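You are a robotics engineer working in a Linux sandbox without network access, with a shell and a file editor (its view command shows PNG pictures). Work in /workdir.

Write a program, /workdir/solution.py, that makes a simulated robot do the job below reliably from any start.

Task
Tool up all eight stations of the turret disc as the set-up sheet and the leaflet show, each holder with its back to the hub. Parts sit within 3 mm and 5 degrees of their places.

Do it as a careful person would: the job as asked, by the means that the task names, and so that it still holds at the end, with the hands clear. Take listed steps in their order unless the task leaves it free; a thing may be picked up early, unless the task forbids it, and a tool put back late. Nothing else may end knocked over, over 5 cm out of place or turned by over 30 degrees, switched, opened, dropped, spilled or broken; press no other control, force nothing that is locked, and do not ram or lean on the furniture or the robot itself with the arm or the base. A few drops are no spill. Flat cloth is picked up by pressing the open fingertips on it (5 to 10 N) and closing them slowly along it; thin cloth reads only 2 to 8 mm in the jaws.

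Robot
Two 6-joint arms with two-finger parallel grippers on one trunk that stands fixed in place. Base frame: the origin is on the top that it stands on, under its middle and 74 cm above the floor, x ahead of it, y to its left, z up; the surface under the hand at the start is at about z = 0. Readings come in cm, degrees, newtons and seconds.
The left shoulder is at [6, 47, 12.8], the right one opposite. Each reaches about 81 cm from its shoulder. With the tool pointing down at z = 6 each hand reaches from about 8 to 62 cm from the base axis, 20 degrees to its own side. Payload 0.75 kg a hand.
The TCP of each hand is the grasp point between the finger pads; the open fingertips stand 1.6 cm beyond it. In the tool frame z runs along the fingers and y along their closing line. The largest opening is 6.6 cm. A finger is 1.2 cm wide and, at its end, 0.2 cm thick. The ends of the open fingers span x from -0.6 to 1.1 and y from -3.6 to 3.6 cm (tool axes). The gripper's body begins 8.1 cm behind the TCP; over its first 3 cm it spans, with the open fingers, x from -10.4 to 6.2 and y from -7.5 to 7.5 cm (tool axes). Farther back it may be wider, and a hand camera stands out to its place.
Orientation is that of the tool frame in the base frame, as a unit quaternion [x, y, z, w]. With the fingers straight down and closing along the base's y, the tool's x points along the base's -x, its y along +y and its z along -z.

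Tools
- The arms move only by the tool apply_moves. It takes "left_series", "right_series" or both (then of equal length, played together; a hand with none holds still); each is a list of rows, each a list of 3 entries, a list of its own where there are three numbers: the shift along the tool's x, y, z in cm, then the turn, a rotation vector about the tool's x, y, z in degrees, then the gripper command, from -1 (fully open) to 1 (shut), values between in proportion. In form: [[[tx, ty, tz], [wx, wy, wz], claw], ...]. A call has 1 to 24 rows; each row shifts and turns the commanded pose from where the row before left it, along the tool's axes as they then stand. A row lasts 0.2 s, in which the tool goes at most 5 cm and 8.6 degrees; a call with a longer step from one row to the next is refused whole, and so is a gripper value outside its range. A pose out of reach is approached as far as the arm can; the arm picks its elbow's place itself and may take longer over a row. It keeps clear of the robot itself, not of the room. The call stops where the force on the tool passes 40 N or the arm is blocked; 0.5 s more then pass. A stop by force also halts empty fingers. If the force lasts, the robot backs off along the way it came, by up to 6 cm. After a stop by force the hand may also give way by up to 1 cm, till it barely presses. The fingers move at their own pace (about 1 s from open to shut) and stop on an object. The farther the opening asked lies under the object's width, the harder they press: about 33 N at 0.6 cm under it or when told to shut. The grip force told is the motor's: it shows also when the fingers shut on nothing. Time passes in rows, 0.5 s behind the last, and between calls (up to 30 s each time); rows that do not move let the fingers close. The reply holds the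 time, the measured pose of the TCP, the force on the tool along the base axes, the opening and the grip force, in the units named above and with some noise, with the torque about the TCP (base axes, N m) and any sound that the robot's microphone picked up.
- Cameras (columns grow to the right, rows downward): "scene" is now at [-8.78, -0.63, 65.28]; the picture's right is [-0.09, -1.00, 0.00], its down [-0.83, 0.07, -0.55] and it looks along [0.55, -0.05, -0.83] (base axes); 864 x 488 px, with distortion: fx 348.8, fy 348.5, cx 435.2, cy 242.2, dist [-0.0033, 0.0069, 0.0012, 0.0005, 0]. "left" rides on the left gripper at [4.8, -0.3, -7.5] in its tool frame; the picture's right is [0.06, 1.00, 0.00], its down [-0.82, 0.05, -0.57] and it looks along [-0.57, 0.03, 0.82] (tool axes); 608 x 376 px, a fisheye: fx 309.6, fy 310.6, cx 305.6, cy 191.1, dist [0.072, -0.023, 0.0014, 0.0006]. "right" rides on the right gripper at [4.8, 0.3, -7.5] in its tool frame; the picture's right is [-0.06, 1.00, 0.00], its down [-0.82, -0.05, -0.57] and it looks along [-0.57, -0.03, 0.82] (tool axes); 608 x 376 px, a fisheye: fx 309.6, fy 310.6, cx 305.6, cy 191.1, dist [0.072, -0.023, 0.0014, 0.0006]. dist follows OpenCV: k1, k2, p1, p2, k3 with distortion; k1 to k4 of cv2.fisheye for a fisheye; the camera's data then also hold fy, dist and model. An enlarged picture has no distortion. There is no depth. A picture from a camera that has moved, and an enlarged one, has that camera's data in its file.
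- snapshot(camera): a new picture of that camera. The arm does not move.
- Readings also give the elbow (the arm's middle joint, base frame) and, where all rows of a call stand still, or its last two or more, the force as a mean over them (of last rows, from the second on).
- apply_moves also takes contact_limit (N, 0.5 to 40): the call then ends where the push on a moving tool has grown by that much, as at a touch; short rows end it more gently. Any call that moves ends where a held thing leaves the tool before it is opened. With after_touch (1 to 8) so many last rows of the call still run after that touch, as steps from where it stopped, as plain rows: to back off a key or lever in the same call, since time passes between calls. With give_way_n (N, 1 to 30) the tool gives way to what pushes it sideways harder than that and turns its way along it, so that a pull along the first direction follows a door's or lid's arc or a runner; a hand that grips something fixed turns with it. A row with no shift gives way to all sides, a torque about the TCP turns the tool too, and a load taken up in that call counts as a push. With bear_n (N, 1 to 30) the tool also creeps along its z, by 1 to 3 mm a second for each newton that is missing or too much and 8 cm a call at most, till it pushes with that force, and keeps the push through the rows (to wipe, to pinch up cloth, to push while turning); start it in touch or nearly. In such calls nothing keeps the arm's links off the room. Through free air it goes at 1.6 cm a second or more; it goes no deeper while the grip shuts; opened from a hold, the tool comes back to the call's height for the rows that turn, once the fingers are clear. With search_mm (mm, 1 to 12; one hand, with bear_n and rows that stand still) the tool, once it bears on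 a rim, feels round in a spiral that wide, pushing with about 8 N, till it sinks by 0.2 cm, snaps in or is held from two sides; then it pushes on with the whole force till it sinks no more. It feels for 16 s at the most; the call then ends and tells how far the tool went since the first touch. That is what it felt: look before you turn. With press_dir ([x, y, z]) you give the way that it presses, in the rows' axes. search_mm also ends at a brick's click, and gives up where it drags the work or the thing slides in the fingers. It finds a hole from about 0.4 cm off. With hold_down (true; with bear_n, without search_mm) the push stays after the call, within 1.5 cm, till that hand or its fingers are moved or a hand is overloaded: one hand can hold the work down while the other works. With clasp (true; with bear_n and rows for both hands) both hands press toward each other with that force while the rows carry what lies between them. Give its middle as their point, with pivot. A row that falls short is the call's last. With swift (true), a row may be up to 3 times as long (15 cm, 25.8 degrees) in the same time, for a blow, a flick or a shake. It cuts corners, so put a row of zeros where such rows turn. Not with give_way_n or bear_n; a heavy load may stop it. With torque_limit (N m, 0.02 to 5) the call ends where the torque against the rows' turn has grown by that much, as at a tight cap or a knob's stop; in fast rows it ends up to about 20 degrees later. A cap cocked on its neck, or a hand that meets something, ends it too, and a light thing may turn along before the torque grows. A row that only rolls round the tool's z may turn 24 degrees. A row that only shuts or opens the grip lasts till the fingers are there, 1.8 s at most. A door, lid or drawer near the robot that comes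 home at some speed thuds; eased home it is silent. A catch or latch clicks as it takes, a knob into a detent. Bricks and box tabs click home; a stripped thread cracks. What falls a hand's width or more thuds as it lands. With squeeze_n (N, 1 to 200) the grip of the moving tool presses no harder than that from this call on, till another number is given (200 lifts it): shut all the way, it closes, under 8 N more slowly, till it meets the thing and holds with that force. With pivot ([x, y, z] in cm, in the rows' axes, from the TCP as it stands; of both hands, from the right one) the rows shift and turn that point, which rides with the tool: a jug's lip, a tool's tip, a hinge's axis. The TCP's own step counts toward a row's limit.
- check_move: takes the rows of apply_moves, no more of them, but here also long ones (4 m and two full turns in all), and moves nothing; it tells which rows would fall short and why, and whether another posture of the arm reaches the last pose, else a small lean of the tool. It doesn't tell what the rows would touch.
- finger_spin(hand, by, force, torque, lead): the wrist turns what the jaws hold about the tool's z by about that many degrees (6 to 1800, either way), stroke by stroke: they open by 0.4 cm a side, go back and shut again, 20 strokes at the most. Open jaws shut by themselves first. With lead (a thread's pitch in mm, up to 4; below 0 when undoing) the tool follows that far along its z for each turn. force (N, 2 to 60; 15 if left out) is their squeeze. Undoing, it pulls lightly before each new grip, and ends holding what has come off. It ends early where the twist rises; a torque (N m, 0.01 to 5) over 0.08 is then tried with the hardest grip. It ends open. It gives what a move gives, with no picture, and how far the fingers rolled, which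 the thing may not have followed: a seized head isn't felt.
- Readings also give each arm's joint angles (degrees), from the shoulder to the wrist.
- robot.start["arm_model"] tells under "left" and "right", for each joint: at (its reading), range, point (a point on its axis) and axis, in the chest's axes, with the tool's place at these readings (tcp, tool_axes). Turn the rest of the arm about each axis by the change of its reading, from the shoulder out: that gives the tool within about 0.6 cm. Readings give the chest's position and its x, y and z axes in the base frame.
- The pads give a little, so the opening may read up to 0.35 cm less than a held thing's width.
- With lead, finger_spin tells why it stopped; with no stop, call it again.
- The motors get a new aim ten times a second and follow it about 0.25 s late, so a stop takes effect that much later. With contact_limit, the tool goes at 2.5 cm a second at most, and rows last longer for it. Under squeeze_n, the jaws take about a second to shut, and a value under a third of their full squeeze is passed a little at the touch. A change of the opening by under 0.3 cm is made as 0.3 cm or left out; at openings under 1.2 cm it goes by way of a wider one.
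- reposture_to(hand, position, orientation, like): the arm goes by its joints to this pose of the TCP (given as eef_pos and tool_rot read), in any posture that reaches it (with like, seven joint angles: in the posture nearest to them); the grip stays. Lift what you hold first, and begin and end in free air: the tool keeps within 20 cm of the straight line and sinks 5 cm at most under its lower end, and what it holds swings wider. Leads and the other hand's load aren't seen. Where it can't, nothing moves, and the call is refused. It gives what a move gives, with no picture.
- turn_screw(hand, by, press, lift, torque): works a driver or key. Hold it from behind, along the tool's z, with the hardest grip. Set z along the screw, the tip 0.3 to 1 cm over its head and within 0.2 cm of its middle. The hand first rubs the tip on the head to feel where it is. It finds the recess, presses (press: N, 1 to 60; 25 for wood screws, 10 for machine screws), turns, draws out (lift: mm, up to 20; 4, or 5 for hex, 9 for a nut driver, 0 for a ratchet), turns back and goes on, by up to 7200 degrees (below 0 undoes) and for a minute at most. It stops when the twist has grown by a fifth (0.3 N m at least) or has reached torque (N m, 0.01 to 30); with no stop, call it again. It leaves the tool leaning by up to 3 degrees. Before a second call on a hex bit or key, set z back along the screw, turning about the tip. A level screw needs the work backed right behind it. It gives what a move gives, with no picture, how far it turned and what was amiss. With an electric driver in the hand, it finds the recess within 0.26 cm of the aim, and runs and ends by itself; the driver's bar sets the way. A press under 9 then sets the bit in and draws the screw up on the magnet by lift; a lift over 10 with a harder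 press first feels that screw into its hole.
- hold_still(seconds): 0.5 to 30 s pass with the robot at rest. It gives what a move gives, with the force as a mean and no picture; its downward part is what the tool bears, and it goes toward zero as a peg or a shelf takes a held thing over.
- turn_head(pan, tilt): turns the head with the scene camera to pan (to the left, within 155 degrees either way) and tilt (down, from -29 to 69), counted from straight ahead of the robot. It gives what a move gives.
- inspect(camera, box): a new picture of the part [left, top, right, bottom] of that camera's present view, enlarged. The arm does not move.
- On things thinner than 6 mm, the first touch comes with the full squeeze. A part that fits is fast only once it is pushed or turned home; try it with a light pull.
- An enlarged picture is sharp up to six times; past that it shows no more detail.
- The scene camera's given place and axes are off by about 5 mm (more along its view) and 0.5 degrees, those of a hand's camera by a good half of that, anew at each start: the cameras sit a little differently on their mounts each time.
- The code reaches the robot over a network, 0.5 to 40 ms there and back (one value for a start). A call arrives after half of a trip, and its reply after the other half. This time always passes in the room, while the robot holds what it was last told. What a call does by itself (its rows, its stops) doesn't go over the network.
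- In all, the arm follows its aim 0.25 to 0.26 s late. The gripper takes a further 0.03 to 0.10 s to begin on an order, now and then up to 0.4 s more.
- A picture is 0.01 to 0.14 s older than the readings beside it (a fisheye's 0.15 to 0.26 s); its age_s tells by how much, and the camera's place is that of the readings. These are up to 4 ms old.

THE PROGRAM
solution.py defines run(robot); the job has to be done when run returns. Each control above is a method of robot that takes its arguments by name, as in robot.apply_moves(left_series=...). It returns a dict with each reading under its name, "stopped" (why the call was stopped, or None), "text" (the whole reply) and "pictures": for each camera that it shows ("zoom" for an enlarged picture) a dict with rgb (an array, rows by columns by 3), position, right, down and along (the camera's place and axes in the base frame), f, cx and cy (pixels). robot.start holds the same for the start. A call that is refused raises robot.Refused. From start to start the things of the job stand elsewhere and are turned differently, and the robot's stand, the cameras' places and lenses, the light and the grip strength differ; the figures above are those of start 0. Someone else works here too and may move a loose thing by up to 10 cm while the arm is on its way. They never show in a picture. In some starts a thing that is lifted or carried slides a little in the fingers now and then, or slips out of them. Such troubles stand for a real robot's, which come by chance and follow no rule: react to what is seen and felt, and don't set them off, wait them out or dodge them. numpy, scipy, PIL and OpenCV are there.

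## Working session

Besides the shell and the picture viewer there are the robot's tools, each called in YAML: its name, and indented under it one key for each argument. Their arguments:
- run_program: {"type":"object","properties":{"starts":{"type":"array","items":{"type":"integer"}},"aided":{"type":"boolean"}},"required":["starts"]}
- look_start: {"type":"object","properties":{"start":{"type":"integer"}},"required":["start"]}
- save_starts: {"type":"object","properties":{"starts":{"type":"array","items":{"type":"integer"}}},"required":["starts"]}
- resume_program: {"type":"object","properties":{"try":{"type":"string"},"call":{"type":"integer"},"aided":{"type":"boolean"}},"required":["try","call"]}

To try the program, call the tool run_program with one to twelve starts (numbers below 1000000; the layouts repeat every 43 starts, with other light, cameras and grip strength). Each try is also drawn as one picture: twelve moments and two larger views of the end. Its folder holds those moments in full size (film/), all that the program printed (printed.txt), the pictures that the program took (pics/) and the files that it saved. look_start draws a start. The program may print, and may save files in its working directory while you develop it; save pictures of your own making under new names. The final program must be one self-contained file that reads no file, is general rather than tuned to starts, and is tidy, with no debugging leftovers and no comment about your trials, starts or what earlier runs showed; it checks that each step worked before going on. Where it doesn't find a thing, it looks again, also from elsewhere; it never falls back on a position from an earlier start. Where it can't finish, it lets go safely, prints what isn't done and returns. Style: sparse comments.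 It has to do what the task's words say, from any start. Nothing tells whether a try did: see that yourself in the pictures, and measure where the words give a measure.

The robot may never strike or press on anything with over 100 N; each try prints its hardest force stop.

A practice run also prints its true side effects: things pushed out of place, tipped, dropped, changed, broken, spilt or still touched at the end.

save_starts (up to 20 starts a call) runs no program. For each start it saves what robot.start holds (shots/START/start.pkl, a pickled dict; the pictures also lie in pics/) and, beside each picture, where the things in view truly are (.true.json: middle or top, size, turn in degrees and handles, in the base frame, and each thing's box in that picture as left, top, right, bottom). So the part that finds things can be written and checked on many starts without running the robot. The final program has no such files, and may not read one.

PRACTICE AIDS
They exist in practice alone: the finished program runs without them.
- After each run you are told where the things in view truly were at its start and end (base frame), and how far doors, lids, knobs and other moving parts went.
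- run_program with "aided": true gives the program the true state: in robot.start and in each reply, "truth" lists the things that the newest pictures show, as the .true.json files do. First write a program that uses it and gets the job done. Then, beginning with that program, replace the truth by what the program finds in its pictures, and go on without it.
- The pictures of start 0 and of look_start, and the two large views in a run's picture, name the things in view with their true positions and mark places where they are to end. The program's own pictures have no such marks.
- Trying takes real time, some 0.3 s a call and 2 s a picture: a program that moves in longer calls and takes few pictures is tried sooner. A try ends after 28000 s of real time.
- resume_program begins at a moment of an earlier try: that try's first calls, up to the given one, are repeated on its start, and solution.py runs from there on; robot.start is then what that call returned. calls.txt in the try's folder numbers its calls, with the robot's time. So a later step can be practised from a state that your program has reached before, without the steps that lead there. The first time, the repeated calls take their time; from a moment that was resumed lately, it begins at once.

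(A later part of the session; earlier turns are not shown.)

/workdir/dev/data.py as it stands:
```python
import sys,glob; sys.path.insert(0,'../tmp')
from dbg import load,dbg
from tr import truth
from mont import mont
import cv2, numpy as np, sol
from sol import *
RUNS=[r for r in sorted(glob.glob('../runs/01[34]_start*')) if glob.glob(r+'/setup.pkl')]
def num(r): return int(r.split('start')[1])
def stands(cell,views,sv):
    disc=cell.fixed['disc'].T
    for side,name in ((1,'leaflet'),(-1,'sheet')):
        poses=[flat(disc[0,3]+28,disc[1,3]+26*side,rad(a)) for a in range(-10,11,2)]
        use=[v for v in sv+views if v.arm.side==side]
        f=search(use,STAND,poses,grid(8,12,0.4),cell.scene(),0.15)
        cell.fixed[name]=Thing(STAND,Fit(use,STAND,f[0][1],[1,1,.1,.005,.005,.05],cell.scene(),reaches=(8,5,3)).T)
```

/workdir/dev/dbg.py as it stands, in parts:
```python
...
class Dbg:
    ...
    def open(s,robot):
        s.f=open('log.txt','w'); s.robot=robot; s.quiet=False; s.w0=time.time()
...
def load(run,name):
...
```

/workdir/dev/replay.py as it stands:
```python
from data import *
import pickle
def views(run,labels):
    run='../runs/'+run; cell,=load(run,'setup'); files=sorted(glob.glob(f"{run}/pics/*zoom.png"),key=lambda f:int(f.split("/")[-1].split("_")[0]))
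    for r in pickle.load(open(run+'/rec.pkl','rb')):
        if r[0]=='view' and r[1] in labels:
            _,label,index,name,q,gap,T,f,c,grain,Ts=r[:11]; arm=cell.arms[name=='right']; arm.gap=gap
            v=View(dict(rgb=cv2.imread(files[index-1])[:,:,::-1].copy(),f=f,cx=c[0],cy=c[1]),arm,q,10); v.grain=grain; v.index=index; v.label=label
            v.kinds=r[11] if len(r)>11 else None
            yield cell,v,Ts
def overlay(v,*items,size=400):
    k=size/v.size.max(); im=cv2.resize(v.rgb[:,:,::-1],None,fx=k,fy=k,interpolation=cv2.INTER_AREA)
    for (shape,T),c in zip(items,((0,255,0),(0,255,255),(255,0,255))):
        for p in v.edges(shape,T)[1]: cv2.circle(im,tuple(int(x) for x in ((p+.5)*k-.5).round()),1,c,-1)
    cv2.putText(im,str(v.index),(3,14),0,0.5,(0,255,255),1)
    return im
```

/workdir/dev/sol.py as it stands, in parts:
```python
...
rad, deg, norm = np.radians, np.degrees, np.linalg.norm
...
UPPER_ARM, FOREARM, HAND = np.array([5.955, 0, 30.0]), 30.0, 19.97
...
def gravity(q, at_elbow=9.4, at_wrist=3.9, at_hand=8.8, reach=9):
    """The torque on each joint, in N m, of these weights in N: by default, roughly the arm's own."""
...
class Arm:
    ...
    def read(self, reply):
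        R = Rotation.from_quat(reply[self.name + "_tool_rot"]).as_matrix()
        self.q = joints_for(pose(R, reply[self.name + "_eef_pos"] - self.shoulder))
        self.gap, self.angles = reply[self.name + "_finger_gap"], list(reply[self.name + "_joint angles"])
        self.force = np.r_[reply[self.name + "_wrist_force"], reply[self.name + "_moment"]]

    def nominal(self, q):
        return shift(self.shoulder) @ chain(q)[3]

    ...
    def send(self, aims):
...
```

```bash
cd /workdir; n=$(grep -n PLAN runs/023_start0/log.txt | head -1 | cut -d: -f1); tail -n +$n runs/023_start0/log.txt | cut -c1-150 | head -75; echo; grep 'TROUBLE\|PLAN\|push\|seat\|found' runs/023_start0/log.txt | cut -c1-150
```

```text
[ 155 c119 p34] PLAN black holder 4 at [46.  26.2  1.3], leaning 43, turned -84 cost 1.8 left w3.6 lean2 c0.1
[ 190 c123 p35]   see loose 0.71 168 28.0 d[ 0.   -0.09 -0.05][-1.   0.7 -0.1] true black [45.4, 26.8, 1.3] y-84.0 t42
[ 191 c125 p35]    glide 3.6 [-0.16 -0.02 -0.11] [0.29 0.2  0.24]
[ 193 c126 p35]    glide 2.6 [-0.05 -0.01 -0.06] [-0.08  0.17  0.03]
[ 194 c127 p35]    glide 1.4 [-0.04  0.07 -0.07] [ 0.1   0.3  -0.34]
[ 195 c128 p35]    glide 0.5 [0.08 0.06 0.1 ] [-0.12 -0.24 -0.15]
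[ 196 c129 p35]    glide 0 [ 0.11 -0.01  0.02] [-0.1  -0.24 -0.1 ]
[ 197 c130 p35]   grip 3.56 3.56 [-0.02  0.1  -0.02] [-0.23 -0.12  0.11] d[ 0.05 -0.07 -0.06][ 0.1 -0.2  0.3] [-0.5   0.9   4.2  -0.12  0.    0.1 ]
[ 199 c132 p36]   see held 0.73 88 d[-0.2   0.1   0.21][-0.4  3.3 -0.2]
[ 199 c132 p36] PLAN black holder 4 at [46.  26.1  5.4], leaning 46, turned -84 cost 1.7 left
[ 204 c135 p37]   see held 0.75 77 d[ 0.04  0.03 -0.08][ 0.   0.  -0.4]
[ 204 c135 p37]   see place 0.71 82 d[-0.05 -0.05 -0.1 ][0.2 0.3 0. ]
[ 205 c136 p37]    glide 1.2 [0.27 0.14 0.03] [-0.17  0.18  0.28]
[ 206 c137 p37]    glide 0.85 [-0.02  0.07 -0.25] [ 0.29  0.05 -0.25]
[ 207 c138 p37]    glide 0.5 [ 0.05  0.03 -0.04] [ 0.02 -0.1   0.31]
[ 208 c139 p37]    glide 0.2 [-0.01 -0.03  0.08] [ 0.15 -0.12 -0.02]
[ 209 c140 p37]    slide 0 [ 0.08 -0.11  2.88] [-0.19 -0.12 -0.07] [ 0.1 -0.8  0.3]
[ 210 c141 p37]    slide 0 [ 0.12 -0.11  2.44] [-0.36 -0.03  0.12] [ 0.8 -2.3 -0.4]
[ 212 c142 p37]    slide 0 [ 0.14 -0.11  1.95] [-0.62 -0.03  0.21] [ 2.2 -3.2  0.9]
[ 213 c143 p37]    slide 0 [ 0.12 -0.14  1.58] [-0.51 -0.28  0.03] [ 1.7 -2.6  1.6]
[ 214 c144 p37]    slide 0 [ 0.12 -0.14  1.45] [-0.54 -0.65 -0.12] [ 1.5 -3.   4.4]
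[ 215 c145 p37]    slide 5 [ 0.16 -0.12  1.45] [-0.58 -0.21 -0.34] [ 3.4 -1.6  1.9]
[ 216 c146 p37]    slide 10 [ 0.16 -0.15  1.28] [-0.37 -0.26 -0.26] [ 4.7 -5.8  7.4]
[ 217 c147 p37]    slide 15 [ 0.17 -0.13  1.26] [-0.32 -0.2   0.  ] [ 12.1 -20.5   4. ]
[ 217 c147 p37]   push 0 1.06
[ 218 c148 p37]    slide 0 [ 0.13 -0.12 -2.08] [-0.04  0.16 -0.12] [  8.3 -13.5 -18.3]
[ 219 c149 p37]    slide 5 [ 0.07 -0.14 -2.1 ] [ 0.06 -0.14 -0.27] [  9.5 -24.9  -8.6]
[ 220 c150 p37]    slide 10 [ 0.09 -0.14 -2.1 ] [-0.08 -0.09 -0.2 ] [  9.8 -20.5 -18.4]
[ 221 c151 p37]    slide 15 [ 0.12 -0.22 -2.04] [-0.13 -0.51 -0.4 ] [  8.8 -21.9 -14.3]
[ 223 c153 p38]   see held 0.77 77 d[ 0.    0.01 -0.02][-0.2 -0.  -0.3]
[ 223 c153 p38]   see place 0.72 77 d[-0.05 -0.08 -0.05][0.2 0.3 0.1]
[ 224 c154 p38]    glide 1.2 [ 0.02 -0.03 -0.3 ] [-0.16  0.24  0.04]
[ 225 c155 p38]    glide 0.85 [-0.09 -0.04  0.02] [ 0.02  0.29 -0.05]
[ 226 c156 p38]    glide 0.5 [-0.04 -0.02  0.07] [-0.04 -0.13 -0.21]
[ 227 c157 p38]    glide 0.2 [-0.01 -0.05  0.09] [-0.05 -0.06 -0.06]
[ 228 c158 p38]    slide 0 [-0.04 -0.06  2.96] [-0.21 -0.31 -0.18] [ 0.5 -0.7 -0.2]
[ 229 c159 p38]    slide 0 [ 0.07 -0.06  2.87] [-0.31 -0.48 -0.03] [-0.2 -0.1  2.3]
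[ 230 c160 p38]    slide 5 [ 0.09 -0.04  2.87] [-0.49 -0.4   0.13] [ 5.6 -9.2  5.8]
[ 231 c161 p38]    slide 10 [-0.01  0.05  1.98] [0.24 0.49 0.41] [0.3 0.7 3.1]
[ 232 c162 p38]    slide 5 [0.01 0.   1.82] [ 0.01 -0.01  0.28] [ 0.5 -3.9  8.5]
[ 233 c163 p38]    slide 10 [ 0.04 -0.02  1.64] [-0.23 -0.27  0.02] [ 1.3 -1.4  9.2]
[ 234 c164 p38]    slide 15 [ 0.08 -0.    1.61] [-0.31  0.08  0.2 ] [ 3.  -5.6 13.4]
[ 234 c164 p38]   push 1 1.41
[ 235 c165 p38]    slide 0 [-0.02  0.04 -1.65] [0.36 0.82 0.39] [  3.4  -2.3 -21.3]
[ 236 c166 p38]    slide 5 [-0.06 -0.01 -1.66] [ 0.49 -0.1  -0.02] [  5.5 -14.4  -8.8]
[ 237 c167 p38]    slide 10 [-0.01 -0.06 -1.61] [ 0.31 -0.23 -0.29] [  4.2 -12.3 -12.8]
[ 238 c168 p38]    slide 15 [ 0.07 -0.12 -1.45] [-0.11 -0.49 -0.18] [  6.4 -17.  -15.4]
[ 239 c170 p39]   see held 0.68 83 d[-0.03  0.01  0.12][ 0.2 -3.   0.1]
[ 239 c170 p39]   see place 0.7 74 d[-0.07 -0.06 -0.09][0.1 0.3 0.1]
[ 241 c171 p39]    glide 1.2 [ 0.05  0.02 -0.35] [0.33 0.13 0.18]
[ 242 c172 p39]    glide 0.85 [ 0.03  0.12 -0.18] [ 0.14  0.01 -0.05]
[ 243 c173 p39]    glide 0.5 [ 0.21 -0.    0.41] [-0.37 -0.43  0.19]
[ 244 c174 p39]    glide 0.2 [-0.09 -0.03  0.02] [-0.09  0.23  0.08]
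[ 245 c175 p39]    glide 1.2 [-0.11 -0.09 -0.31] [ 0.21  0.29 -0.39]
[ 246 c176 p39]    glide 0.85 [-0.02  0.02 -0.05] [ 0.25 -0.02 -0.05]
[ 247 c177 p39]    glide 0.5 [-0.   -0.03  0.35] [ 0.08 -0.06  0.03]
[ 248 c178 p39]    glide 0.2 [ 0.1  -0.04 -0.01] [-0.35 -0.17  0.11]
[ 249 c179 p39]    glide 1.2 [-0.02  0.07 -0.25] [0.09 0.22 0.22]
[ 250 c180 p39]    glide 0.85 [-0.15  0.09 -0.23] [ 0.47  0.02 -0.59]
[ 251 c181 p39]    glide 0.5 [0.07 0.09 0.01] [ 0.22 -0.19  0.25]
[ 252 c182 p39]    glide 0.2 [-0.06 -0.15  0.23] [-0.57  0.09  0.23]
[ 253 c183 p39]    slide 0 [ 0.17 -0.04  3.16] [-0.44 -0.32 -0.12] [ 2.2 -2.2  0.1]
[ 254 c184 p39]    slide 0 [ 0.21 -0.14  3.04] [-0.48 -0.66  0.04] [ 0.5 -0.8  1. ]
[ 255 c185 p39]    slide 5 [ 0.16 -0.04  3.08] [-0.1   0.1   0.02] [ 4.4 -7.1 -4.3]
[ 256 c186 p39]    slide 10 [0.14 0.   3.09] [-0.33 -0.01  0.23] [  7.7 -12.7   1.1]
[ 257 c187 p39]    slide 15 [0.05 0.02 2.05] [0.4  0.3  0.35] [  7.5 -10.8  10.4]
[ 258 c188 p39]    slide 10 [0.05 0.01 2.02] [-0.05  0.22  0.1 ] [  9.1 -17.3   1.2]
[ 259 c189 p39]    slide 15 [ 0.06 -0.    2.02] [-0.1  -0.04  0.01] [ 0.2 -0.1 16.5]
[ 259 c189 p39]   push 2 1.82
[ 261 c190 p39]    slide 0 [ 0.1   0.01 -1.42] [0.02 0.45 0.09] [  8.  -13.4 -19.6]
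[ 262 c191 p39]    slide 5 [ 0.08  0.01 -1.41] [0.13 0.3  0.04] [ 10.5 -21.3 -16.3]
[ 262 c192 p39]    slide 10 [ 0.09 -0.13 -1.29] [ 0.01 -0.53 -0.37] [  8.4 -20.6 -11.6]
[ 263 c193 p39]    slide 15 [ 0.11 -0.13 -1.14] [ 0.03 -0.6  -0.51] [  7.3 -16.5 -16.3]
[ 265 c195 p40]   see held 0.73 90 d[-0.03  0.    0.08][ 0.2 -3.9  0.1]
[ 265 c195 p40]   see place 0.72 74 d[-0.07 -0.08 -0.09][0.1 0.3 0.1]

[ 155 c119 p34] found black drill 28 at [ 32.2 -45.4   5.7], leaning 0, turned 0
[ 155 c119 p34] found reamer 14 at [ 32.3 -39.4   6.1], leaning 0, turned 0
[ 155 c119 p34] found gold drill 8 at [ 25.3 -39.3   4.3], leaning 1, turned 0
[ 155 c119 p34] found black holder 40 at [30.5 17.7  3.6], leaning 2, turned -90
[ 155 c119 p34] found black holder 40 at [46.  26.2  1.3], leaning 43, turned -84
[ 155 c119 p34] found black holder 37 at [ 8.1 22.2  1.8], leaning 89, turned -160
[ 155 c119 p34] found silver holder 33 at [30.5 28.8  4. ], leaning 0, turned -91
[ 155 c119 p34] found silver holder 25 at [37.5 28.8  3.9], leaning 0, turned -91
[ 155 c119 p34] found brass sleeve 25 at [ 13.9 -27.1   1.9], leaning 0, turned -1
[ 155 c119 p34] found brass sleeve 24 at [  4.5 -19.9   1.8], leaning 1, turned -4
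[ 155 c119 p34] found red stopper 22 at [ 28.4 -56.8   2.3], leaning 180, turned -0
[ 155 c119 p34] found red stopper 21 at [ 39.5 -35.5   2.3], leaning 0, turned 0
[ 155 c119 p34] found silver holder 19 at [ 8.7 33.2  3.3], leaning 0, turned -88
[ 155 c119 p34] PLAN black holder 4 at [46.  26.2  1.3], leaning 43, turned -84 cost 1.8 left w3.6 lean2 c0.1
[ 199 c132 p36] PLAN black holder 4 at [46.  26.1  5.4], leaning 46, turned -84 cost 1.7 left
[ 217 c147 p37]   push 0 1.06
[ 234 c164 p38]   push 1 1.41
[ 259 c189 p39]   push 2 1.82
[ 279 c209 p40]   push 3 0.11
[ 284 c215 p41]   seat 0.81 130 [ 0.02 -0.01 -0.07] [ 0.05 -0.27 -0.18] true black [40.0, -13.1, 7.0] y-45.0 t0
[ 284 c215 p41] PLAN black holder 6 at [30.5 17.7  3.6], leaning 2, turned -90 cost 2.2 left w3.6 lean30 c0.9
[ 304 c232 p43] PLAN black holder 6 at [30.5 17.4  8. ], leaning 2, turned -91 cost 0.8 left
[ 324 c249 p44]   push 0 -0.2
[ 329 c255 p45]   seat 0.75 146 [ 0.01 -0.02 -0.12] [0.2  0.09 0.17] true black [40.1, 3.1, 7.0] y45.0 t0
[ 329 c255 p45] PLAN black holder 1 at [ 8.1 22.2  1.8], leaning 89, turned -160 cost 6.4 left w1.6 lean25 c2.6 > right w3.6 lean52 c0.2
[ 345 c268 p47] PLAN black holder 1 at [ 8.1 21.9  6.4], leaning 91, turned -159 cost 3.8 left > right w3.6 lean52 c0.2
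[ 380 c295 p50] PLAN black holder 1 at [27.9 10.9 12.4], leaning 52, turned 3 cost 0.9 right
[ 403 c314 p51]   push 0 -0.05
[ 409 c320 p52]   seat 0.73 139 [ 0.01 -0.01 -0.12] [ 0.12  0.06 -0.32] true black [20.6, -5.0, 7.0] y180.0 t0
[ 409 c320 p52] PLAN silver holder 8 at [30.5 28.8  4. ], leaning 0, turned -91 cost 1.0 left w3.6 lean0 c0.8
[ 436 c340 p54] PLAN silver holder 8 at [30.7 28.9  8.4], leaning 2, turned -91 cost 0.7 left
[ 459 c360 p55]   push 0 -0.04
[ 464 c366 p56]   seat 0.62 165 [ 0.01  0.   -0.05] [-0.02 -0.23  0.17] true silve [25.0, 1.9, 7.3] y135.0 t0
[ 464 c366 p56] PLAN silver holder 5 at [37.5 28.8  3.9], leaning 0, turned -91 cost 3.3 left w4.5 lean30 c1.3
[ 486 c386 p58] PLAN silver holder 5 at [37.6 28.7  8.4], leaning 0, turned -91 cost 0.9 left
[ 511 c408 p59]   push 0 -0.18
[ 516 c414 p60]   seat 0.73 139 [ 0.01 -0.02 -0.11] [ 0.28  0.24 -0.78] true silve [41.8, -5.0, 7.3] y-1.0 t0
[ 516 c414 p60] PLAN silver holder 2 at [ 8.7 33.2  3.3], leaning 0, turned -88 NONE
[ 516 c414 p60] TROUBLE there is no way to bring the silver holder to station 2
[ 519 c416 p60] PLAN silver holder 2 at [ 8.7 33.2  3.3], leaning 0, turned -88 NONE
[ 519 c416 p60] TROUBLE there is no way to bring the silver holder to station 2
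[ 521 c418 p60] PLAN silver holder 2 at [ 8.7 33.2  3.3], leaning 0, turned -88 NONE
[ 521 c418 p60] TROUBLE there is no way to bring the silver holder to station 2
[ 524 c420 p60] PLAN silver holder 2 at [ 8.7 33.2  3.3], leaning 0, turned -88 NONE
[ 524 c420 p60] TROUBLE there is no way to bring the silver holder to station 2
[ 526 c422 p60] PLAN silver holder 2 at [ 8.7 33.2  3.3], leaning 0, turned -88 NONE
[ 526 c422 p60] TROUBLE there is no way to bring the silver holder to station 2
[ 528 c424 p60] PLAN silver holder 2 at [ 8.7 33.2  3.3], leaning 0, turned -88 NONE
[ 528 c424 p60] TROUBLE there is no way to bring the silver holder to station 2
[ 531 c426 p60] PLAN silver holder 2 at [ 8.7 33.2  3.3], leaning 0, turned -88 NONE
[ 531 c426 p60] TROUBLE there is no way to bring the silver holder to station 2
[ 533 c428 p60] PLAN silver holder 2 at [ 8.7 33.2  3.3], leaning 0, turned -88 NONE
[ 533 c428 p60] TROUBLE there is no way to bring the silver holder to station 2
```

```bash
cd /workdir; n=$(grep -n PLAN runs/023_start30/log.txt | tail -n 20 | head -1 | cut -d: -f1); grep -n 'TROUBLE\|PLAN\|push\|seat' runs/023_start30/log.txt | cut -c1-170
```

```text
106:[ 153 c117 p34] PLAN black holder 6 at [18.3 32.2  3. ], leaning 1, turned 9 cost 0.7 left w3.6 lean1 c0.1
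120:[ 202 c135 p36] PLAN black holder 6 at [18.2 32.2  7.3], leaning 5, turned 8 cost 0.8 left
136:[ 220 c151 p37]   push 0 -0.08
138:[ 226 c157 p38]   seat 0.71 152 [ 0.01 -0.   -0.12] [0.01 0.27 0.27] true black [40.0, 13.0, 7.0] y45.0 t0
140:[ 226 c157 p38] PLAN black holder 1 at [29.5 27.8  3.6], leaning 1, turned -90 cost 1.4 left w3.6 lean14 c0.7
155:[ 245 c176 p40] PLAN black holder 1 at [29.4 28.   7.9], leaning 2, turned -90 cost 0.1 left
169:[ 261 c190 p41]   push 0 -0.1
171:[ 267 c196 p42]   seat 0.77 143 [-0.02  0.01 -0.11] [-0.1  -0.18 -0.22] true black [20.6, 5.0, 7.0] y180.0 t0
173:[ 267 c196 p42] PLAN black holder 4 at [46.3 36.6  1.8], leaning 90, turned 82 cost 5.6 left w1.6 lean15 c1.3 > right w3.6 lean60 c0.2
182:[ 285 c210 p44] PLAN black holder 4 at [46.4 36.5  6.1], leaning 90, turned 82 cost 4.2 left > right w3.6 lean60 c0.2
184:[ 298 c216 p45] PLAN black holder 4 at [ 39.2 -16.8  13.8], leaning 81, turned -0 cost 4.2 left > right w3.6 lean71 c0.2
210:[ 300 c218 p45] TROUBLE the left arm stopped: stopped in row 4 (left hand): the force on the tool passed its limit at 40 N (the readings are from after the stop); the
215:[ 302 c221 p46] PLAN black holder 4 at [ 37.4 -15.7   9.4], leaning 86, turned -10 cost 4.2 left > right w3.6 lean81 c0.2
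241:[ 303 c223 p46] TROUBLE the left arm stopped: stopped in row 3 (left hand): the force on the tool passed its limit at 40 N (the readings are from after the stop); the
246:[ 306 c226 p47] PLAN black holder 4 at [ 36.4 -15.3   7.3], leaning 87, turned -12 cost 4.2 left > right w3.6 lean83 c0.2
272:[ 307 c228 p47] TROUBLE the left arm stopped: stopped in row 3 (left hand): the force on the tool passed its limit at 40 N (the readings are from after the stop); the
277:[ 310 c231 p48] PLAN black holder 4 at [ 36.5 -14.4   6.1], leaning 88, turned -12 cost 4.2 left > right w3.6 lean84 c0.2
303:[ 311 c233 p48] TROUBLE the left arm stopped: stopped in row 3 (left hand): the force on the tool passed its limit at 40 N (the readings are from after the stop); the
308:[ 313 c236 p49] PLAN black holder 4 at [ 36.4 -14.2   6. ], leaning 89, turned -12 cost 4.2 left > right w3.6 lean85 c0.2
334:[ 315 c238 p49] TROUBLE the left arm stopped: stopped in row 3 (left hand): the force on the tool passed its limit at 40 N (the readings are from after the stop); the
339:[ 317 c241 p50] PLAN black holder 4 at [ 36.1 -13.8   6.1], leaning 90, turned -13 cost 4.6 left > right w3.6 lean45 c0.3
365:[ 320 c243 p50] TROUBLE the left arm stopped: stopped in row 7 (left hand): the force on the tool passed its limit at 40 N (the readings are from after the stop); the
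370:[ 322 c246 p51] PLAN black holder 4 at [ 35.1 -13.8   8.2], leaning 91, turned -15 cost 4.6 left > right w3.6 lean45 c0.3
396:[ 325 c248 p51] TROUBLE the left arm stopped: stopped in row 6 (left hand): the force on the tool passed its limit at 40 N (the readings are from after the stop); the
401:[ 327 c251 p52] PLAN black holder 4 at [ 34.2 -14.    9.3], leaning 90, turned -17 cost 4.6 left > right w3.6 lean45 c0.3
427:[ 329 c253 p52] TROUBLE the left arm stopped: stopped in row 4 (left hand): the force on the tool passed its limit at 40 N (the readings are from after the stop); the
```

```bash
cd /workdir; sed -n 182,212p runs/023_start30/log.txt | cut -c1-220 | grep -v '^right\|^chest\|^head'; cd dev; cat > t_o.py <<'EOF'
from replay import *
import sys,sol
run,kind,label=sys.argv[1:4]; idx=list(map(int,sys.argv[4:])); sh=getattr(sol,kind); sh=getattr(sh,'shape',sh)
ims=[overlay(v,(sh,Ts[0]),size=560) for c,v,Ts in views(run,(label,)) if v.index in idx]
h=max(i.shape[0] for i in ims); cv2.imwrite('../tmp/o.png',np.hstack([np.pad(i,((0,h-len(i)),(0,0),(0,0))) for i in ims]))
EOF
python3 t_o.py 023_start0 BLACK held 37 40
```

```text
[ 285 c210 p44] PLAN black holder 4 at [46.4 36.5  6.1], leaning 90, turned 82 cost 4.2 left > right w3.6 lean60 c0.2
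[ 298 c216 p45]   see held 0.49 161 d[-0.18 -0.04  0.68][ -1.  -14.5  -2.1]
[ 298 c216 p45] PLAN black holder 4 at [ 39.2 -16.8  13.8], leaning 81, turned -0 cost 4.2 left > right w3.6 lean71 c0.2
[ 300 c218 p45]       NOTE apply_moves stops so far: 1, the hardest at 40 N
[ 300 c218 p45]       NOTE apply_moves stopped in row 4 (left hand): the force on the tool passed its limit at 40 N (the readings are from after the stop); the commanded pose is now the measured one
[ 300 c218 p45]    STOP left [ -62.8   44.6   55.    -7.8   41.6 -129.5] time_s: 299.6
left_eef_pos: [35.18, -13.8, 9.51]
left_tool_rot: [-0.545, 0.768, -0.323, -0.095]
left_wrist_force: [-4.4, 9.0, -4.8]
left_moment: [0.11, 0.04, 0.02]
left_finger_gap: 1.55
left_grasp_force: 33.0
left_joint angles: [62.8, 44.6, 0.0, 55.1, 8.0, 41.5, 129.4]
left_elbow: [17.61, 24.49, 30.01]
left joints allow a turn about the tool's z of: [300.0, -40.0]
stops so far: 1, the hardest at 40 N
stopped in row 4 (left hand): the force on the tool passed its limi
[ 300 c218 p45] TROUBLE the left arm stopped: stopped in row 4 (left hand): the force on the tool passed its limit at 40 N (the readings are from after the stop); the commanded pose is now the measured one
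[ 301 c219 p45]       NOTE apply_moves stops so far: 1, the hardest at 40 N
[ 301 c220 p46]   see held 0.5 163 d[ 0.03 -0.   -0.11][-0.7 -0.1 -0.7]
```

View /workdir/tmp/o.png

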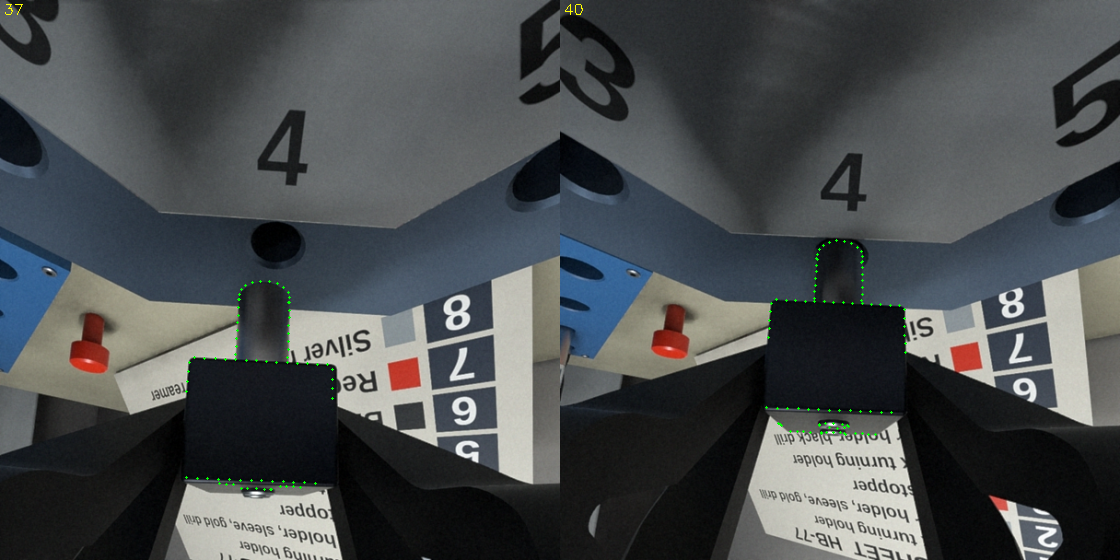

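```bash
cd /workdir; sed -n 209,224p runs/023_start30/calls.txt | cut -c1-200; cd dev; python3 - <<'EOF'
import pickle,numpy as np
np.set_printoptions(precision=1,suppress=True,linewidth=200)
for r in pickle.load(open('../runs/023_start30/rec.pkl','rb')):
    if r[0]=='follow' and r[-1]>=205: print(r[-1],r[1],'start',np.degrees(r[2]),'goal',np.degrees(r[3]),'cmd-goal',np.degrees(r[4]-r[3]),'q-goal',np.degrees(r[6]-r[3]),r[7][:3])
EOF
grep 'STOP left\|left_eef\|left_wrist_f' ../runs/023_start30/log.txt | cut -c1-100; ls ../runs/023_start30/film
```

```text
209 285.2 s apply_moves
210 285.2 s inspect
211 285.6 s check_move
212 290.9 s apply_moves
213 296.2 s apply_moves
214 297.1 s apply_moves
215 298.1 s apply_moves
216 298.1 s inspect
217 298.3 s check_move
218 299.6 s apply_moves
219 300.7 s apply_moves
220 300.7 s inspect
221 302.0 s apply_moves
222 302.2 s check_move
223 303.3 s apply_moves
224 304.5 s apply_moves
205 left start [-20.9   7.4 117.9   8.1  38.4 163.4] goal [-20.9   9.3 117.9   8.6  36.8 162.9] cmd-goal [ 0.1 -0.2 -0.8  0.2 -0.1 -0.1] q-goal [ 0.2  0.1 -0.1  0.2  0.4 -0.3] [-6.1  2.8  1.1]
206 left start [-20.7   9.4 117.7   8.8  37.2 162.6] goal [-20.8  10.7 118.    8.7  35.4 162.8] cmd-goal [-0.3 -0.3  0.1 -0.3 -0.4  0.4] q-goal [-0.1 -0.  -0.  -0.2 -0.1  0.4] [1.6 0.1 4. ]
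207 left start [-20.9  10.7 117.9   8.5  35.2 163.2] goal [-20.8  11.5 118.    8.8  34.6 162.8] cmd-goal [ 0.  -0.3  0.1  0.2 -0.3 -0.2] q-goal [-0.1 -0.1  0.1  0.3 -0.3 -0.4] [1.1 0.4 4.6]
209 left start [-20.9  11.6 118.    9.3  34.5 162.4] goal [-20.9   6.5 114.6   8.4  43.  163.6] cmd-goal [ 0.1 -1.9 -1.1 -0.2  0.   0.3] q-goal [ 0.2  0.1  0.2 -0.6 -0.1  0.7] [  0.6  -0.8 -11.8]
213 left start [-20.7   6.6 114.8   7.8  42.8 164.3] goal [ -63.5   44.7   48.5   -1.7   42.2 -142.6] cmd-goal [-0.2 -1.1 -1.4 -0.3 -0.8  0. ] q-goal [-0.1 -0.1 -0.2 -0.2 -0.1  0.5] [-9.  17.2 -6.8]
214 left start [ -63.6   44.6   48.4   -1.8   42.1 -142.1] goal [ -63.5   44.7   48.5   -1.7   42.2 -142.6] cmd-goal [ 0.2 -1.  -0.3  0.1 -0.7 -0.4] q-goal [-0.1 -0.   0.3  0.5 -0.3 -0.6] [-1.2  1.1 -3.2]
215 left start [ -63.6   44.7   48.8   -1.2   41.9 -143.1] goal [ -63.6   44.7   48.8   -1.2   41.9 -143.1] cmd-goal [ 0.1 -2.1 -1.  -0.4 -0.3  0.2] q-goal [ 0.1 -0.   0.1 -0.3 -0.1  0.4] [ 2.3 -5.8 -4.7]
[ 300 c218 p45]    STOP left [ -62.8   44.6   55.    -7.8   41.6 -129.5] time_s: 299.6
left_eef_pos: [35.18, -13.8, 9.51]
left_wrist_force: [-4.4, 9.0, -4.8]
[ 303 c223 p46]    STOP left [ -63.2   44.6   58.1  -10.1   40.8 -127. ] time_s: 303.3
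left_eef_pos: [33.95, -13.38, 7.54]
left_wrist_force: [-5.4, 12.4, -4.8]
[ 307 c228 p47]    STOP left [ -62.5   44.3   59.8   -9.7   40.8 -127.6] time_s: 307.2
left_eef_pos: [34.45, -12.42, 6.65]
left_wrist_force: [-6.5, 13.1, -4.3]
[ 311 c233 p48]    STOP left [ -62.5   43.5   61.3   -9.9   40.3 -127.5] time_s: 311.0
left_eef_pos: [34.25, -12.08, 6.56]
left_wrist_force: [-6.4, 13.5, 0.4]
[ 315 c238 p49]    STOP left [ -62.6   43.    62.   -10.1   40.7 -127.4] time_s: 314.9
left_eef_pos: [33.98, -11.82, 6.64]
left_wrist_force: [-7.1, 12.0, -0.6]
[ 320 c243 p50]    STOP left [ -62.8   43.1   56.4  -11.8   49.9 -127.4] time_s: 319.9
left_eef_pos: [32.8, -11.91, 8.81]
left_wrist_force: [-5.0, 11.2, -6.1]
[ 325 c248 p51]    STOP left [ -62.5   43.1   54.7  -15.9   53.  -125.2] time_s: 324.8
left_eef_pos: [31.87, -12.14, 9.78]
left_wrist_force: [-6.3, 11.8, -5.1]
[ 329 c253 p52]    STOP left [ -61.2   43.    56.   -15.2   53.9 -124.6] time_s: 329.2
left_eef_pos: [32.95, -10.78, 8.71]
left_wrist_force: [-7.0, 12.0, -5.5]
[ 333 c258 p53]    STOP left [ -61.3   42.9   57.8  -14.7   53.9 -124.6] time_s: 332.8
left_eef_pos: [32.67, -10.12, 7.55]
left_wrist_force: [-5.8, 10.5, -5.7]
00_0s.png
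01_25s.png
02_42s.png
03_59s.png
04_80s.png
05_102s.png
06_123s.png
07_149s.png
08_206s.png
09_243s.png
10_291s.png
11_333s.png
```

```bash
cd /workdir; cat > solution.py <<'EOF'
import os,sys; os.environ['OPENBLAS_NUM_THREADS']='1'; sys.path.insert(0,'/workdir/dev')
import sol
from sol import *
from dbg import dbg,Spy
import re
def run(robot):
    a=Arm.__new__(Arm); a.robot=robot; a.name='left'; a.shoulder=np.array([6,47,12.8])
    a.shoulder = robot.start["chest position"] + np.array(robot.start["arm_model"]['left']["point"][1])
    a.read(robot.start); a.claw=1.0; q0=a.q.copy()
    cmd=q0+rad([0,-2.1,-1.1,-0.1,-0.2,-0.2]); a.aim=a.nominal(cmd)
    print(deg(q0),a.force)
    def go(dq,n):
        nonlocal cmd
        path=cmd+np.outer(np.r_[np.arange(1,n+1),n]/n,rad(dq))
        try: a.send(a.nominal(path)); cmd=path[-1]; print(dq,n,'cmd-q',deg(cmd-a.q).round(2),'q',deg(a.q).round(1),a.force[:3])
        except Trouble as t: print(dq,n,'STOP',str(t)[22:60],deg(a.q).round(1)); cmd=a.q.copy(); go([0,-2,-1,0,0,0],2)
    for k in range(4): go([0,-0.5,0,0,0,0],1)
    for k in range(3): go([0,-0.5,0.6,0,0,0],1)
    for n in (8,4,2):
        go([0,-8,8,0,0,0],n); go([0,8,-8,0,0,0],n)
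EOF
```

```text
(no output)
```

resume_program:
  try: "023_start30"
  call: 216
  aided: true

```text
start 30: the program ran to its end; ended at 319 s after 18 calls; force stops 5, the hardest at 40 N; side effects: tu turn2 is still touched; picture: runs/024_start30/film.png
truly, at the start (base frame, cm): black turning holder middle [18.5, 32.3, 2.8], turned 8.0 degrees; black turning holder middle [30.0, 28.0, 3.6], turned -90.0 degrees; black turning holder middle [46.8, 36.6, 1.8], turned 82.0 degrees; silver boring holder middle [23.0, 39.1, 3.9], turned -90.0 degrees; silver boring holder middle [30.0, 39.1, 3.9], turned -90.0 degrees; silver boring holder middle [44.0, 18.7, 3.3], turned 170.0 degrees; red station stopper middle [40.9, -34.5, 2.4], turned -114.0 degrees; red station stopper middle [13.4, -19.2, 2.4], turned -113.0 degrees; brass sleeve middle [45.3, -27.9, 1.9], turned 33.0 degrees; brass sleeve middle [41.5, -19.4, 1.9], turned -18.0 degrees; gold spot drill middle [25.5, -29.0, 4.3], turned -90.0 degrees; long reamer middle [32.5, -29.0, 6.2], turned -90.0 degrees; thick black drill middle [32.5, -35.0, 5.7], turned -90.0 degrees; set-up sheet middle [60.3, -21.7, 13.3], turned -86.0 degrees; leaflet middle [59.8, 36.0, 13.3], turned -86.0 degrees
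truly, at the end (base frame, cm): black turning holder middle [40.0, 13.0, 7.0], turned 45.0 degrees; black turning holder middle [20.6, 5.0, 7.0], turned 180.0 degrees; black turning holder middle [40.2, -19.7, 5.9], turned -7.0 degrees; silver boring holder middle [23.0, 39.1, 3.9], turned -90.0 degrees; silver boring holder middle [30.0, 39.1, 3.9], turned -90.0 degrees; silver boring holder middle [44.0, 18.7, 3.3], turned 170.0 degrees; red station stopper middle [40.9, -34.5, 2.4], turned -114.0 degrees; red station stopper middle [13.4, -19.2, 2.4], turned -113.0 degrees; brass sleeve middle [45.3, -27.9, 1.9], turned 33.0 degrees; brass sleeve middle [41.5, -19.4, 1.9], turned -18.0 degrees; gold spot drill middle [25.5, -29.0, 4.3], turned -90.0 degrees; long reamer middle [32.5, -29.0, 6.2], turned -90.0 degrees; thick black drill middle [32.5, -35.0, 5.7], turned -90.0 degrees; set-up sheet middle [60.3, -21.7, 13.3], turned -86.0 degrees; masking tape middle [63.0, -51.0, 1.3], turned -90.0 degrees
[ -63.54   44.67   48.83   -1.53   41.86 -142.73] [ 2.5  -5.6  -4.4   0.18 -0.02 -0.05]
[0, -0.5, 0, 0, 0, 0] 1 cmd-q [-0.02 -2.53 -1.21  0.19 -0.38 -0.44] q [ -63.5   44.6   48.9   -1.8   42.  -142.5] [ 4.6 -7.7 -6.3]
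[0, -0.5, 0, 0, 0, 0] 1 cmd-q [-0.01 -2.98 -1.26  0.26 -0.39 -0.63] q [ -63.5   44.5   49.    -1.9   42.1 -142.3] [  7.8 -16.7  -5. ]
[0, -0.5, 0, 0, 0, 0] 1 cmd-q [ 0.01 -3.57 -0.97 -0.27 -0.39 -0.11] q [ -63.5   44.6   48.7   -1.4   42.  -142.8] [ 11.7 -23.1  -4.1]
[0, -0.5, 0, 0, 0, 0] 1 cmd-q [ 0.02 -3.98 -1.09 -0.26 -0.21 -0.2 ] q [ -63.6   44.6   48.8   -1.4   41.9 -142.7] [ 12.3 -24.2  -5.7]
[0, -0.5, 0.6, 0, 0, 0] 1 cmd-q [ 0.01 -4.49 -0.92 -0.3  -0.18 -0.18] q [ -63.5   44.6   49.2   -1.3   41.8 -142.8] [ 16.3 -32.6  -6.3]
[0, -0.5, 0.6, 0, 0, 0] 1 STOP stopped in row 2 (left hand): the forc [ -63.5   44.4   50.2   -1.2   41.4 -142.6]
[0, -2, -1, 0, 0, 0] 2 cmd-q [-0.01 -2.01 -0.78  0.18 -0.41  0.01] q [ -63.5   44.4   50.    -1.4   41.8 -142.6] [ 1.9 -4.1 -9.7]
[0, -0.5, 0.6, 0, 0, 0] 1 cmd-q [-0.   -2.45 -0.16  0.18 -0.36 -0.08] q [ -63.5   44.4   50.    -1.4   41.8 -142.5] [  8.4 -19.5  -5.7]
[0, -8, 8, 0, 0, 0] 8 STOP stopped in row 4 (left hand): the forc [ -63.5   44.4   52.3   -1.2   42.2 -142.5]
[0, -2, -1, 0, 0, 0] 2 cmd-q [-0.03 -1.86 -0.51  0.1   0.27 -0.1 ] q [ -63.5   44.3   51.8   -1.3   41.9 -142.4] [  0.2  -1.  -10. ]
[0, 8, -8, 0, 0, 0] 8 cmd-q [-0.05 -0.52  1.14  0.17 -0.67 -0.21] q [ -63.5   50.9   42.1   -1.3   42.9 -142.3] [-9.2 18.  -6.2]
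[0, -8, 8, 0, 0, 0] 4 STOP stopped in row 4 (left hand): the forc [ -63.5   50.8   47.6   -1.2   42.7 -142.3]
[0, -2, -1, 0, 0, 0] 2 cmd-q [ 0.02 -1.96  0.57 -0.07 -0.47  0.12] q [ -63.5   50.8   46.    -1.1   43.1 -142.4] [-0.3  2.2 -9.6]
[0, 8, -8, 0, 0, 0] 4 cmd-q [ 0.01 -0.32  1.39 -0.03 -0.78  0.03] q [ -63.5   57.1   37.2   -1.1   43.4 -142.3] [-10.   19.8  -4.4]
[0, -8, 8, 0, 0, 0] 2 STOP stopped in row 3 (left hand): the forc [ -64.    55.    42.2   -0.9   43.  -139.4]
[0, -2, -1, 0, 0, 0] 2 cmd-q [-0.   -2.04 -0.14  0.2  -0.17 -0.21] q [ -64.    55.1   41.3   -1.1   43.1 -139.2] [-0.3  0.2 -7.4]
[0, 8, -8, 0, 0, 0] 2 STOP stopped in row 3 (left hand): the forc [ -64.2   59.4   34.7   -0.4   43.8 -138.6]
[0, -2, -1, 0, 0, 0] 2 cmd-q [-0.1  -1.81 -1.24  0.05  0.53  0.71] q [ -64.1   59.2   34.9   -0.4   43.3 -139.3] [ 12.  -26.3  -6.1]
```

```bash
cd /workdir/dev; cat > t_sat.py <<'EOF'
import pickle,glob,numpy as np,sys
from sol import *
for f in sorted(glob.glob('../runs/0[12]*/rec.pkl')):
    rows=[]
    for r in pickle.load(open(f,'rb')):
        if r[0]!='follow' or len(r)<9: continue
        start,goal,cmd,way,q=r[2:7]
        burden=r[9] if len(r)>9 else np.nan
        own=gravity(q)[1]; lev=gravity(q,0,0,1,HAND)[1]
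        if way[1]<0 and own>7.5 and r[8]: rows.append((own,lev,burden,deg(cmd-q)[1],deg(q-start)[1],deg(goal-start)[1],gravity(start)[1]))
    if rows:
        print(f); rows=np.array(sorted(rows)); print(rows[-9:].round(2))
q=rad([-63.5,44.6,48.8,-1.4,41.9,-142]); print(gravity(q),gravity(q,0,0,4.3,HAND))
EOF
python3 t_sat.py | tail -70
```

```text
Traceback (most recent call last):
  File "/workdir/dev/t_sat.py", line 6, in <module>
    if r[0]!='follow' or len(r)<9: continue
       ^^^^^^^^^^^^^^
ValueError: The truth value of an array with more than one element is ambiguous. Use a.any() or a.all()
```

```bash
cd /workdir/dev; sed -i "s/if r\[0\]!='follow' or len(r)<9/if not isinstance(r[0],str) or r[0]!='follow' or len(r)<9/; s/rows\[-9:\]/rows[-7:]/" t_sat.py; python3 t_sat.py | tail -70
```

```text
../runs/013_start16/rec.pkl
[[  7.97   0.56    nan  -1.6  -21.7  -21.46   9.4 ]]
../runs/014_start16/rec.pkl
[[  8.4    0.55    nan  -2.27 -13.17 -13.37   9.42]]
../runs/014_start21/rec.pkl
[[ 8.32  0.56   nan -1.75 -9.29 -9.14  8.7 ]]
../runs/019_start0/rec.pkl
[[ 9.57  0.54   nan -2.65 -0.2  -0.35  9.58]
 [ 9.59  0.56   nan -2.42 -0.21 -0.32  9.6 ]
 [ 9.73  0.66   nan -4.11  0.04 -1.24  9.73]
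 [ 9.74  0.66   nan -4.21  0.03 -1.27  9.73]
 [ 9.75  0.66   nan -4.41  0.13 -1.3   9.74]
 [ 9.75  0.66   nan -4.49  0.01 -1.44  9.75]
 [ 9.91  0.66   nan -3.13 -0.05 -0.17  9.92]]
../runs/019_start30/rec.pkl
[[ 9.32  0.55   nan -3.38  0.06 -0.07  9.33]
 [ 9.32  0.55   nan -3.37 -0.07 -0.13  9.32]
 [ 9.34  0.55   nan -3.68 -0.11 -0.7   9.35]
 [ 9.35  0.55   nan -3.61 -0.28 -0.97  9.36]
 [ 9.36  0.55   nan -3.69 -0.09 -1.06  9.37]
 [ 9.37  0.55   nan -3.57 -0.57 -1.63  9.41]
 [ 9.41  0.55   nan -3.28  2.85  1.82  9.37]]
../runs/023_start0/rec.pkl
[[ 9.7   0.62  4.   -2.95 -0.34 -0.2   9.72]
 [ 9.7   0.62  4.   -2.75 -0.24 -0.08  9.72]
 [ 9.71  0.62  4.   -2.93 -0.09 -0.14  9.72]
 [ 9.72  0.62  4.   -3.01 -0.22 -0.26  9.73]
 [ 9.72  0.62  4.   -3.14  0.04 -0.11  9.72]
 [ 9.73  0.62  4.   -3.56 -0.24 -0.56  9.74]
 [ 9.82  0.67  4.3  -3.1  -0.15 -0.05  9.83]]
../runs/023_start30/rec.pkl
[[ 7.57  0.46  4.3  -2.41 -0.01 -0.05  7.58]
 [ 7.58  0.46  4.3  -2.41  0.05 -0.11  7.58]
 [ 7.63  0.46  0.   -1.78 -0.55 -0.36  7.62]
 [ 7.86  0.48  0.   -2.12 -1.3  -1.57  7.92]]
[0.   9.95 4.36 0.01 0.56 0.  ] [0.   2.98 1.89 0.01 0.6  0.  ]
```

```bash
cd /workdir/dev; cat > t_sat2.py <<'EOF'
import pickle,glob,numpy as np,sys
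from sol import *
for f in sys.argv[1:]:
    rows=[]
    for r in pickle.load(open(f'../runs/{f}/rec.pkl','rb')):
        if r[0]!='follow' or r[1]!='left': continue
        start,goal,cmd,way,q=r[2:7]; burden=r[9]
        own=gravity(q)[1]; lev=gravity(q,0,0,1,HAND)[1]
        if r[8] and abs(deg(q-start)[1])>0.2: rows.append((own,burden*lev,np.sign(q-start)[1],deg(cmd-q)[1],deg(q-start)[1]))
    rows=np.array(rows); print(f)
    for loaded in (0,1):
      for s in (-1,1):
        R=rows[(rows[:,2]==s)&((rows[:,1]>0.1)==loaded)]
        print(' loaded' if loaded else ' empty ','up  ' if s<0 else 'down',' '.join(f"{lo}:{np.median(R[(R[:,0]>=lo)&(R[:,0]<lo+1),3]):.2f}({((R[:,0]>=lo)&(R[:,0]<lo+1)).sum()})" for lo in range(0,11) if ((R[:,0]>=lo)&(R[:,0]<lo+1)).any()))
EOF
python3 t_sat2.py 023_start0 023_start30; python3 - <<'EOF'
import pickle,numpy as np
from sol import *
for r in pickle.load(open('../runs/023_start0/rec.pkl','rb')):
    if r[0]=='follow' and 134<=r[-1]<=172: print(r[-1],'q',deg(r[6])[1:3].round(2),'moved',deg(r[6]-r[2])[1:3].round(2),'cmd-q',deg(r[4]-r[6])[1:3].round(2),'burden',r[9],'tau',(gravity(r[6])+gravity(r[6],0,0,4.3,HAND))[1].round(2))
EOF
```

```text
023_start0
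 empty  up   0:-0.67(3) 1:-0.78(1) 2:-0.84(3) 4:-1.03(5) 5:-1.29(2) 6:-1.57(1) 7:-1.51(5) 8:-1.97(1) 9:-2.00(2)
 empty  down 4:-0.13(11) 5:-0.20(1) 6:-0.32(1) 7:-0.18(13) 8:-0.02(1) 9:-0.82(1)
 loaded up   3:-1.75(2) 8:-2.52(2) 9:-2.94(10)
 loaded down 8:-0.86(4) 9:-0.82(15)
023_start30
 empty  up   0:-0.36(2) 1:-0.50(1) 3:-0.98(3) 4:-1.12(2) 5:-0.93(2) 7:-1.95(2)
 empty  down 1:-0.10(6) 2:-0.04(2) 3:-0.03(5) 5:-0.24(6) 6:-0.33(2) 7:-0.31(4)
 loaded up   
 loaded down 7:-0.70(5) 9:-1.03(1)
134 q [38.94 61.87] moved [ 17.71 -26.76] cmd-q [-0.73 -0.53] burden 4.3 tau 12.35
136 q [39.76 61.36] moved [ 0.82 -0.51] cmd-q [-0.72 -1.55] burden 4.3 tau 12.4
137 q [40.07 61.92] moved [0.3  0.57] cmd-q [-0.82 -0.77] burden 4.3 tau 12.4
138 q [40.22 62.06] moved [0.15 0.14] cmd-q [-0.86 -0.71] burden 4.3 tau 12.41
139 q [40.39 62.08] moved [0.17 0.02] cmd-q [-0.91 -0.42] burden 4.3 tau 12.43
140 q [40.72 62.48] moved [0.33 0.4 ] cmd-q [-0.95  0.01] burden 4.3 tau 12.45
141 q [41.   62.88] moved [0.28 0.39] cmd-q [-0.97  0.03] burden 4.3 tau 12.46
142 q [41.22 63.54] moved [0.22 0.66] cmd-q [-0.92 -0.25] burden 4.3 tau 12.46
143 q [41.48 63.85] moved [0.26 0.31] cmd-q [-0.87 -0.15] burden 4.3 tau 12.47
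144 q [41.47 64.25] moved [-0.   0.4] cmd-q [-0.63 -0.25] burden 4.3 tau 12.47
145 q [41.46 64.13] moved [-0.01 -0.12] cmd-q [-0.1   0.12] burden -0.7000000000000002 tau 12.47
146 q [41.71 63.95] moved [ 0.25 -0.18] cmd-q [0.38 0.8 ] burden -5.7 tau 12.49
147 q [41.77 63.85] moved [ 0.06 -0.1 ] cmd-q [-0.54  1.52] burden -10.7 tau 12.49
148 q [41.81 63.5 ] moved [ 0.05 -0.35] cmd-q [-3.34 -1.37] burden 4.3 tau 12.49
149 q [41.78 63.66] moved [-0.03  0.16] cmd-q [-3.77 -0.68] burden 9.3 tau 12.49
150 q [41.76 63.73] moved [-0.03  0.08] cmd-q [-4.46 -1.24] burden 14.3 tau 12.49
151 q [41.82 63.67] moved [ 0.06 -0.06] cmd-q [-5.25 -1.68] burden 19.3 tau 12.5
152 q [40.2  60.87] moved [-1.62 -2.8 ] cmd-q [-3.08 -1.39] burden 4.3 tau 12.43
154 q [40.08 61.34] moved [-0.13  0.47] cmd-q [-2.76 -0.73] burden 4.3 tau 12.42
155 q [40.1  61.26] moved [ 0.02 -0.07] cmd-q [-2.76 -0.45] burden 4.3 tau 12.42
156 q [40.1  62.02] moved [0.   0.75] cmd-q [-0.77 -0.66] burden 4.3 tau 12.41
157 q [40.37 62.07] moved [0.27 0.05] cmd-q [-0.79 -0.52] burden 4.3 tau 12.43
158 q [40.46 62.79] moved [0.1  0.72] cmd-q [-0.55 -0.56] burden 4.3 tau 12.43
159 q [40.6  62.82] moved [0.14 0.03] cmd-q [-0.48 -0.23] burden 4.3 tau 12.44
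160 q [40.55 62.95] moved [-0.05  0.13] cmd-q [ 0.11 -0.18] burden -0.7000000000000002 tau 12.43
161 q [41.21 62.91] moved [ 0.66 -0.04] cmd-q [ 0.17 -0.63] burden -5.7 tau 12.46
162 q [41.24 63.43] moved [0.03 0.52] cmd-q [-0.07  0.14] burden -0.7000000000000002 tau 12.46
163 q [41.26 63.93] moved [0.02 0.5 ] cmd-q [0.73 0.28] burden -5.7 tau 12.45
164 q [41.32 63.78] moved [ 0.06 -0.15] cmd-q [1.51 1.09] burden -10.7 tau 12.46
165 q [41.47 62.81] moved [ 0.15 -0.98] cmd-q [-3.24 -1.24] burden 4.3 tau 12.47
166 q [41.4  63.23] moved [-0.07  0.43] cmd-q [-3.7  -0.87] burden 9.3 tau 12.46
167 q [41.37 63.3 ] moved [-0.03  0.07] cmd-q [-4.39 -1.43] burden 14.3 tau 12.47
168 q [41.32 63.32] moved [-0.05  0.02] cmd-q [-5.1 -2. ] burden 19.3 tau 12.47
169 q [41.22 60.98] moved [-0.11 -2.34] cmd-q [-4.12 -1.75] burden 4.3 tau 12.49
171 q [41.33 57.48] moved [ 0.12 -3.5 ] cmd-q [-3.13 -1.25] burden 4.3 tau 12.5
172 q [40.94 58.66] moved [-0.4   1.18] cmd-q [-2.93 -0.83] burden 4.3 tau 12.46
```

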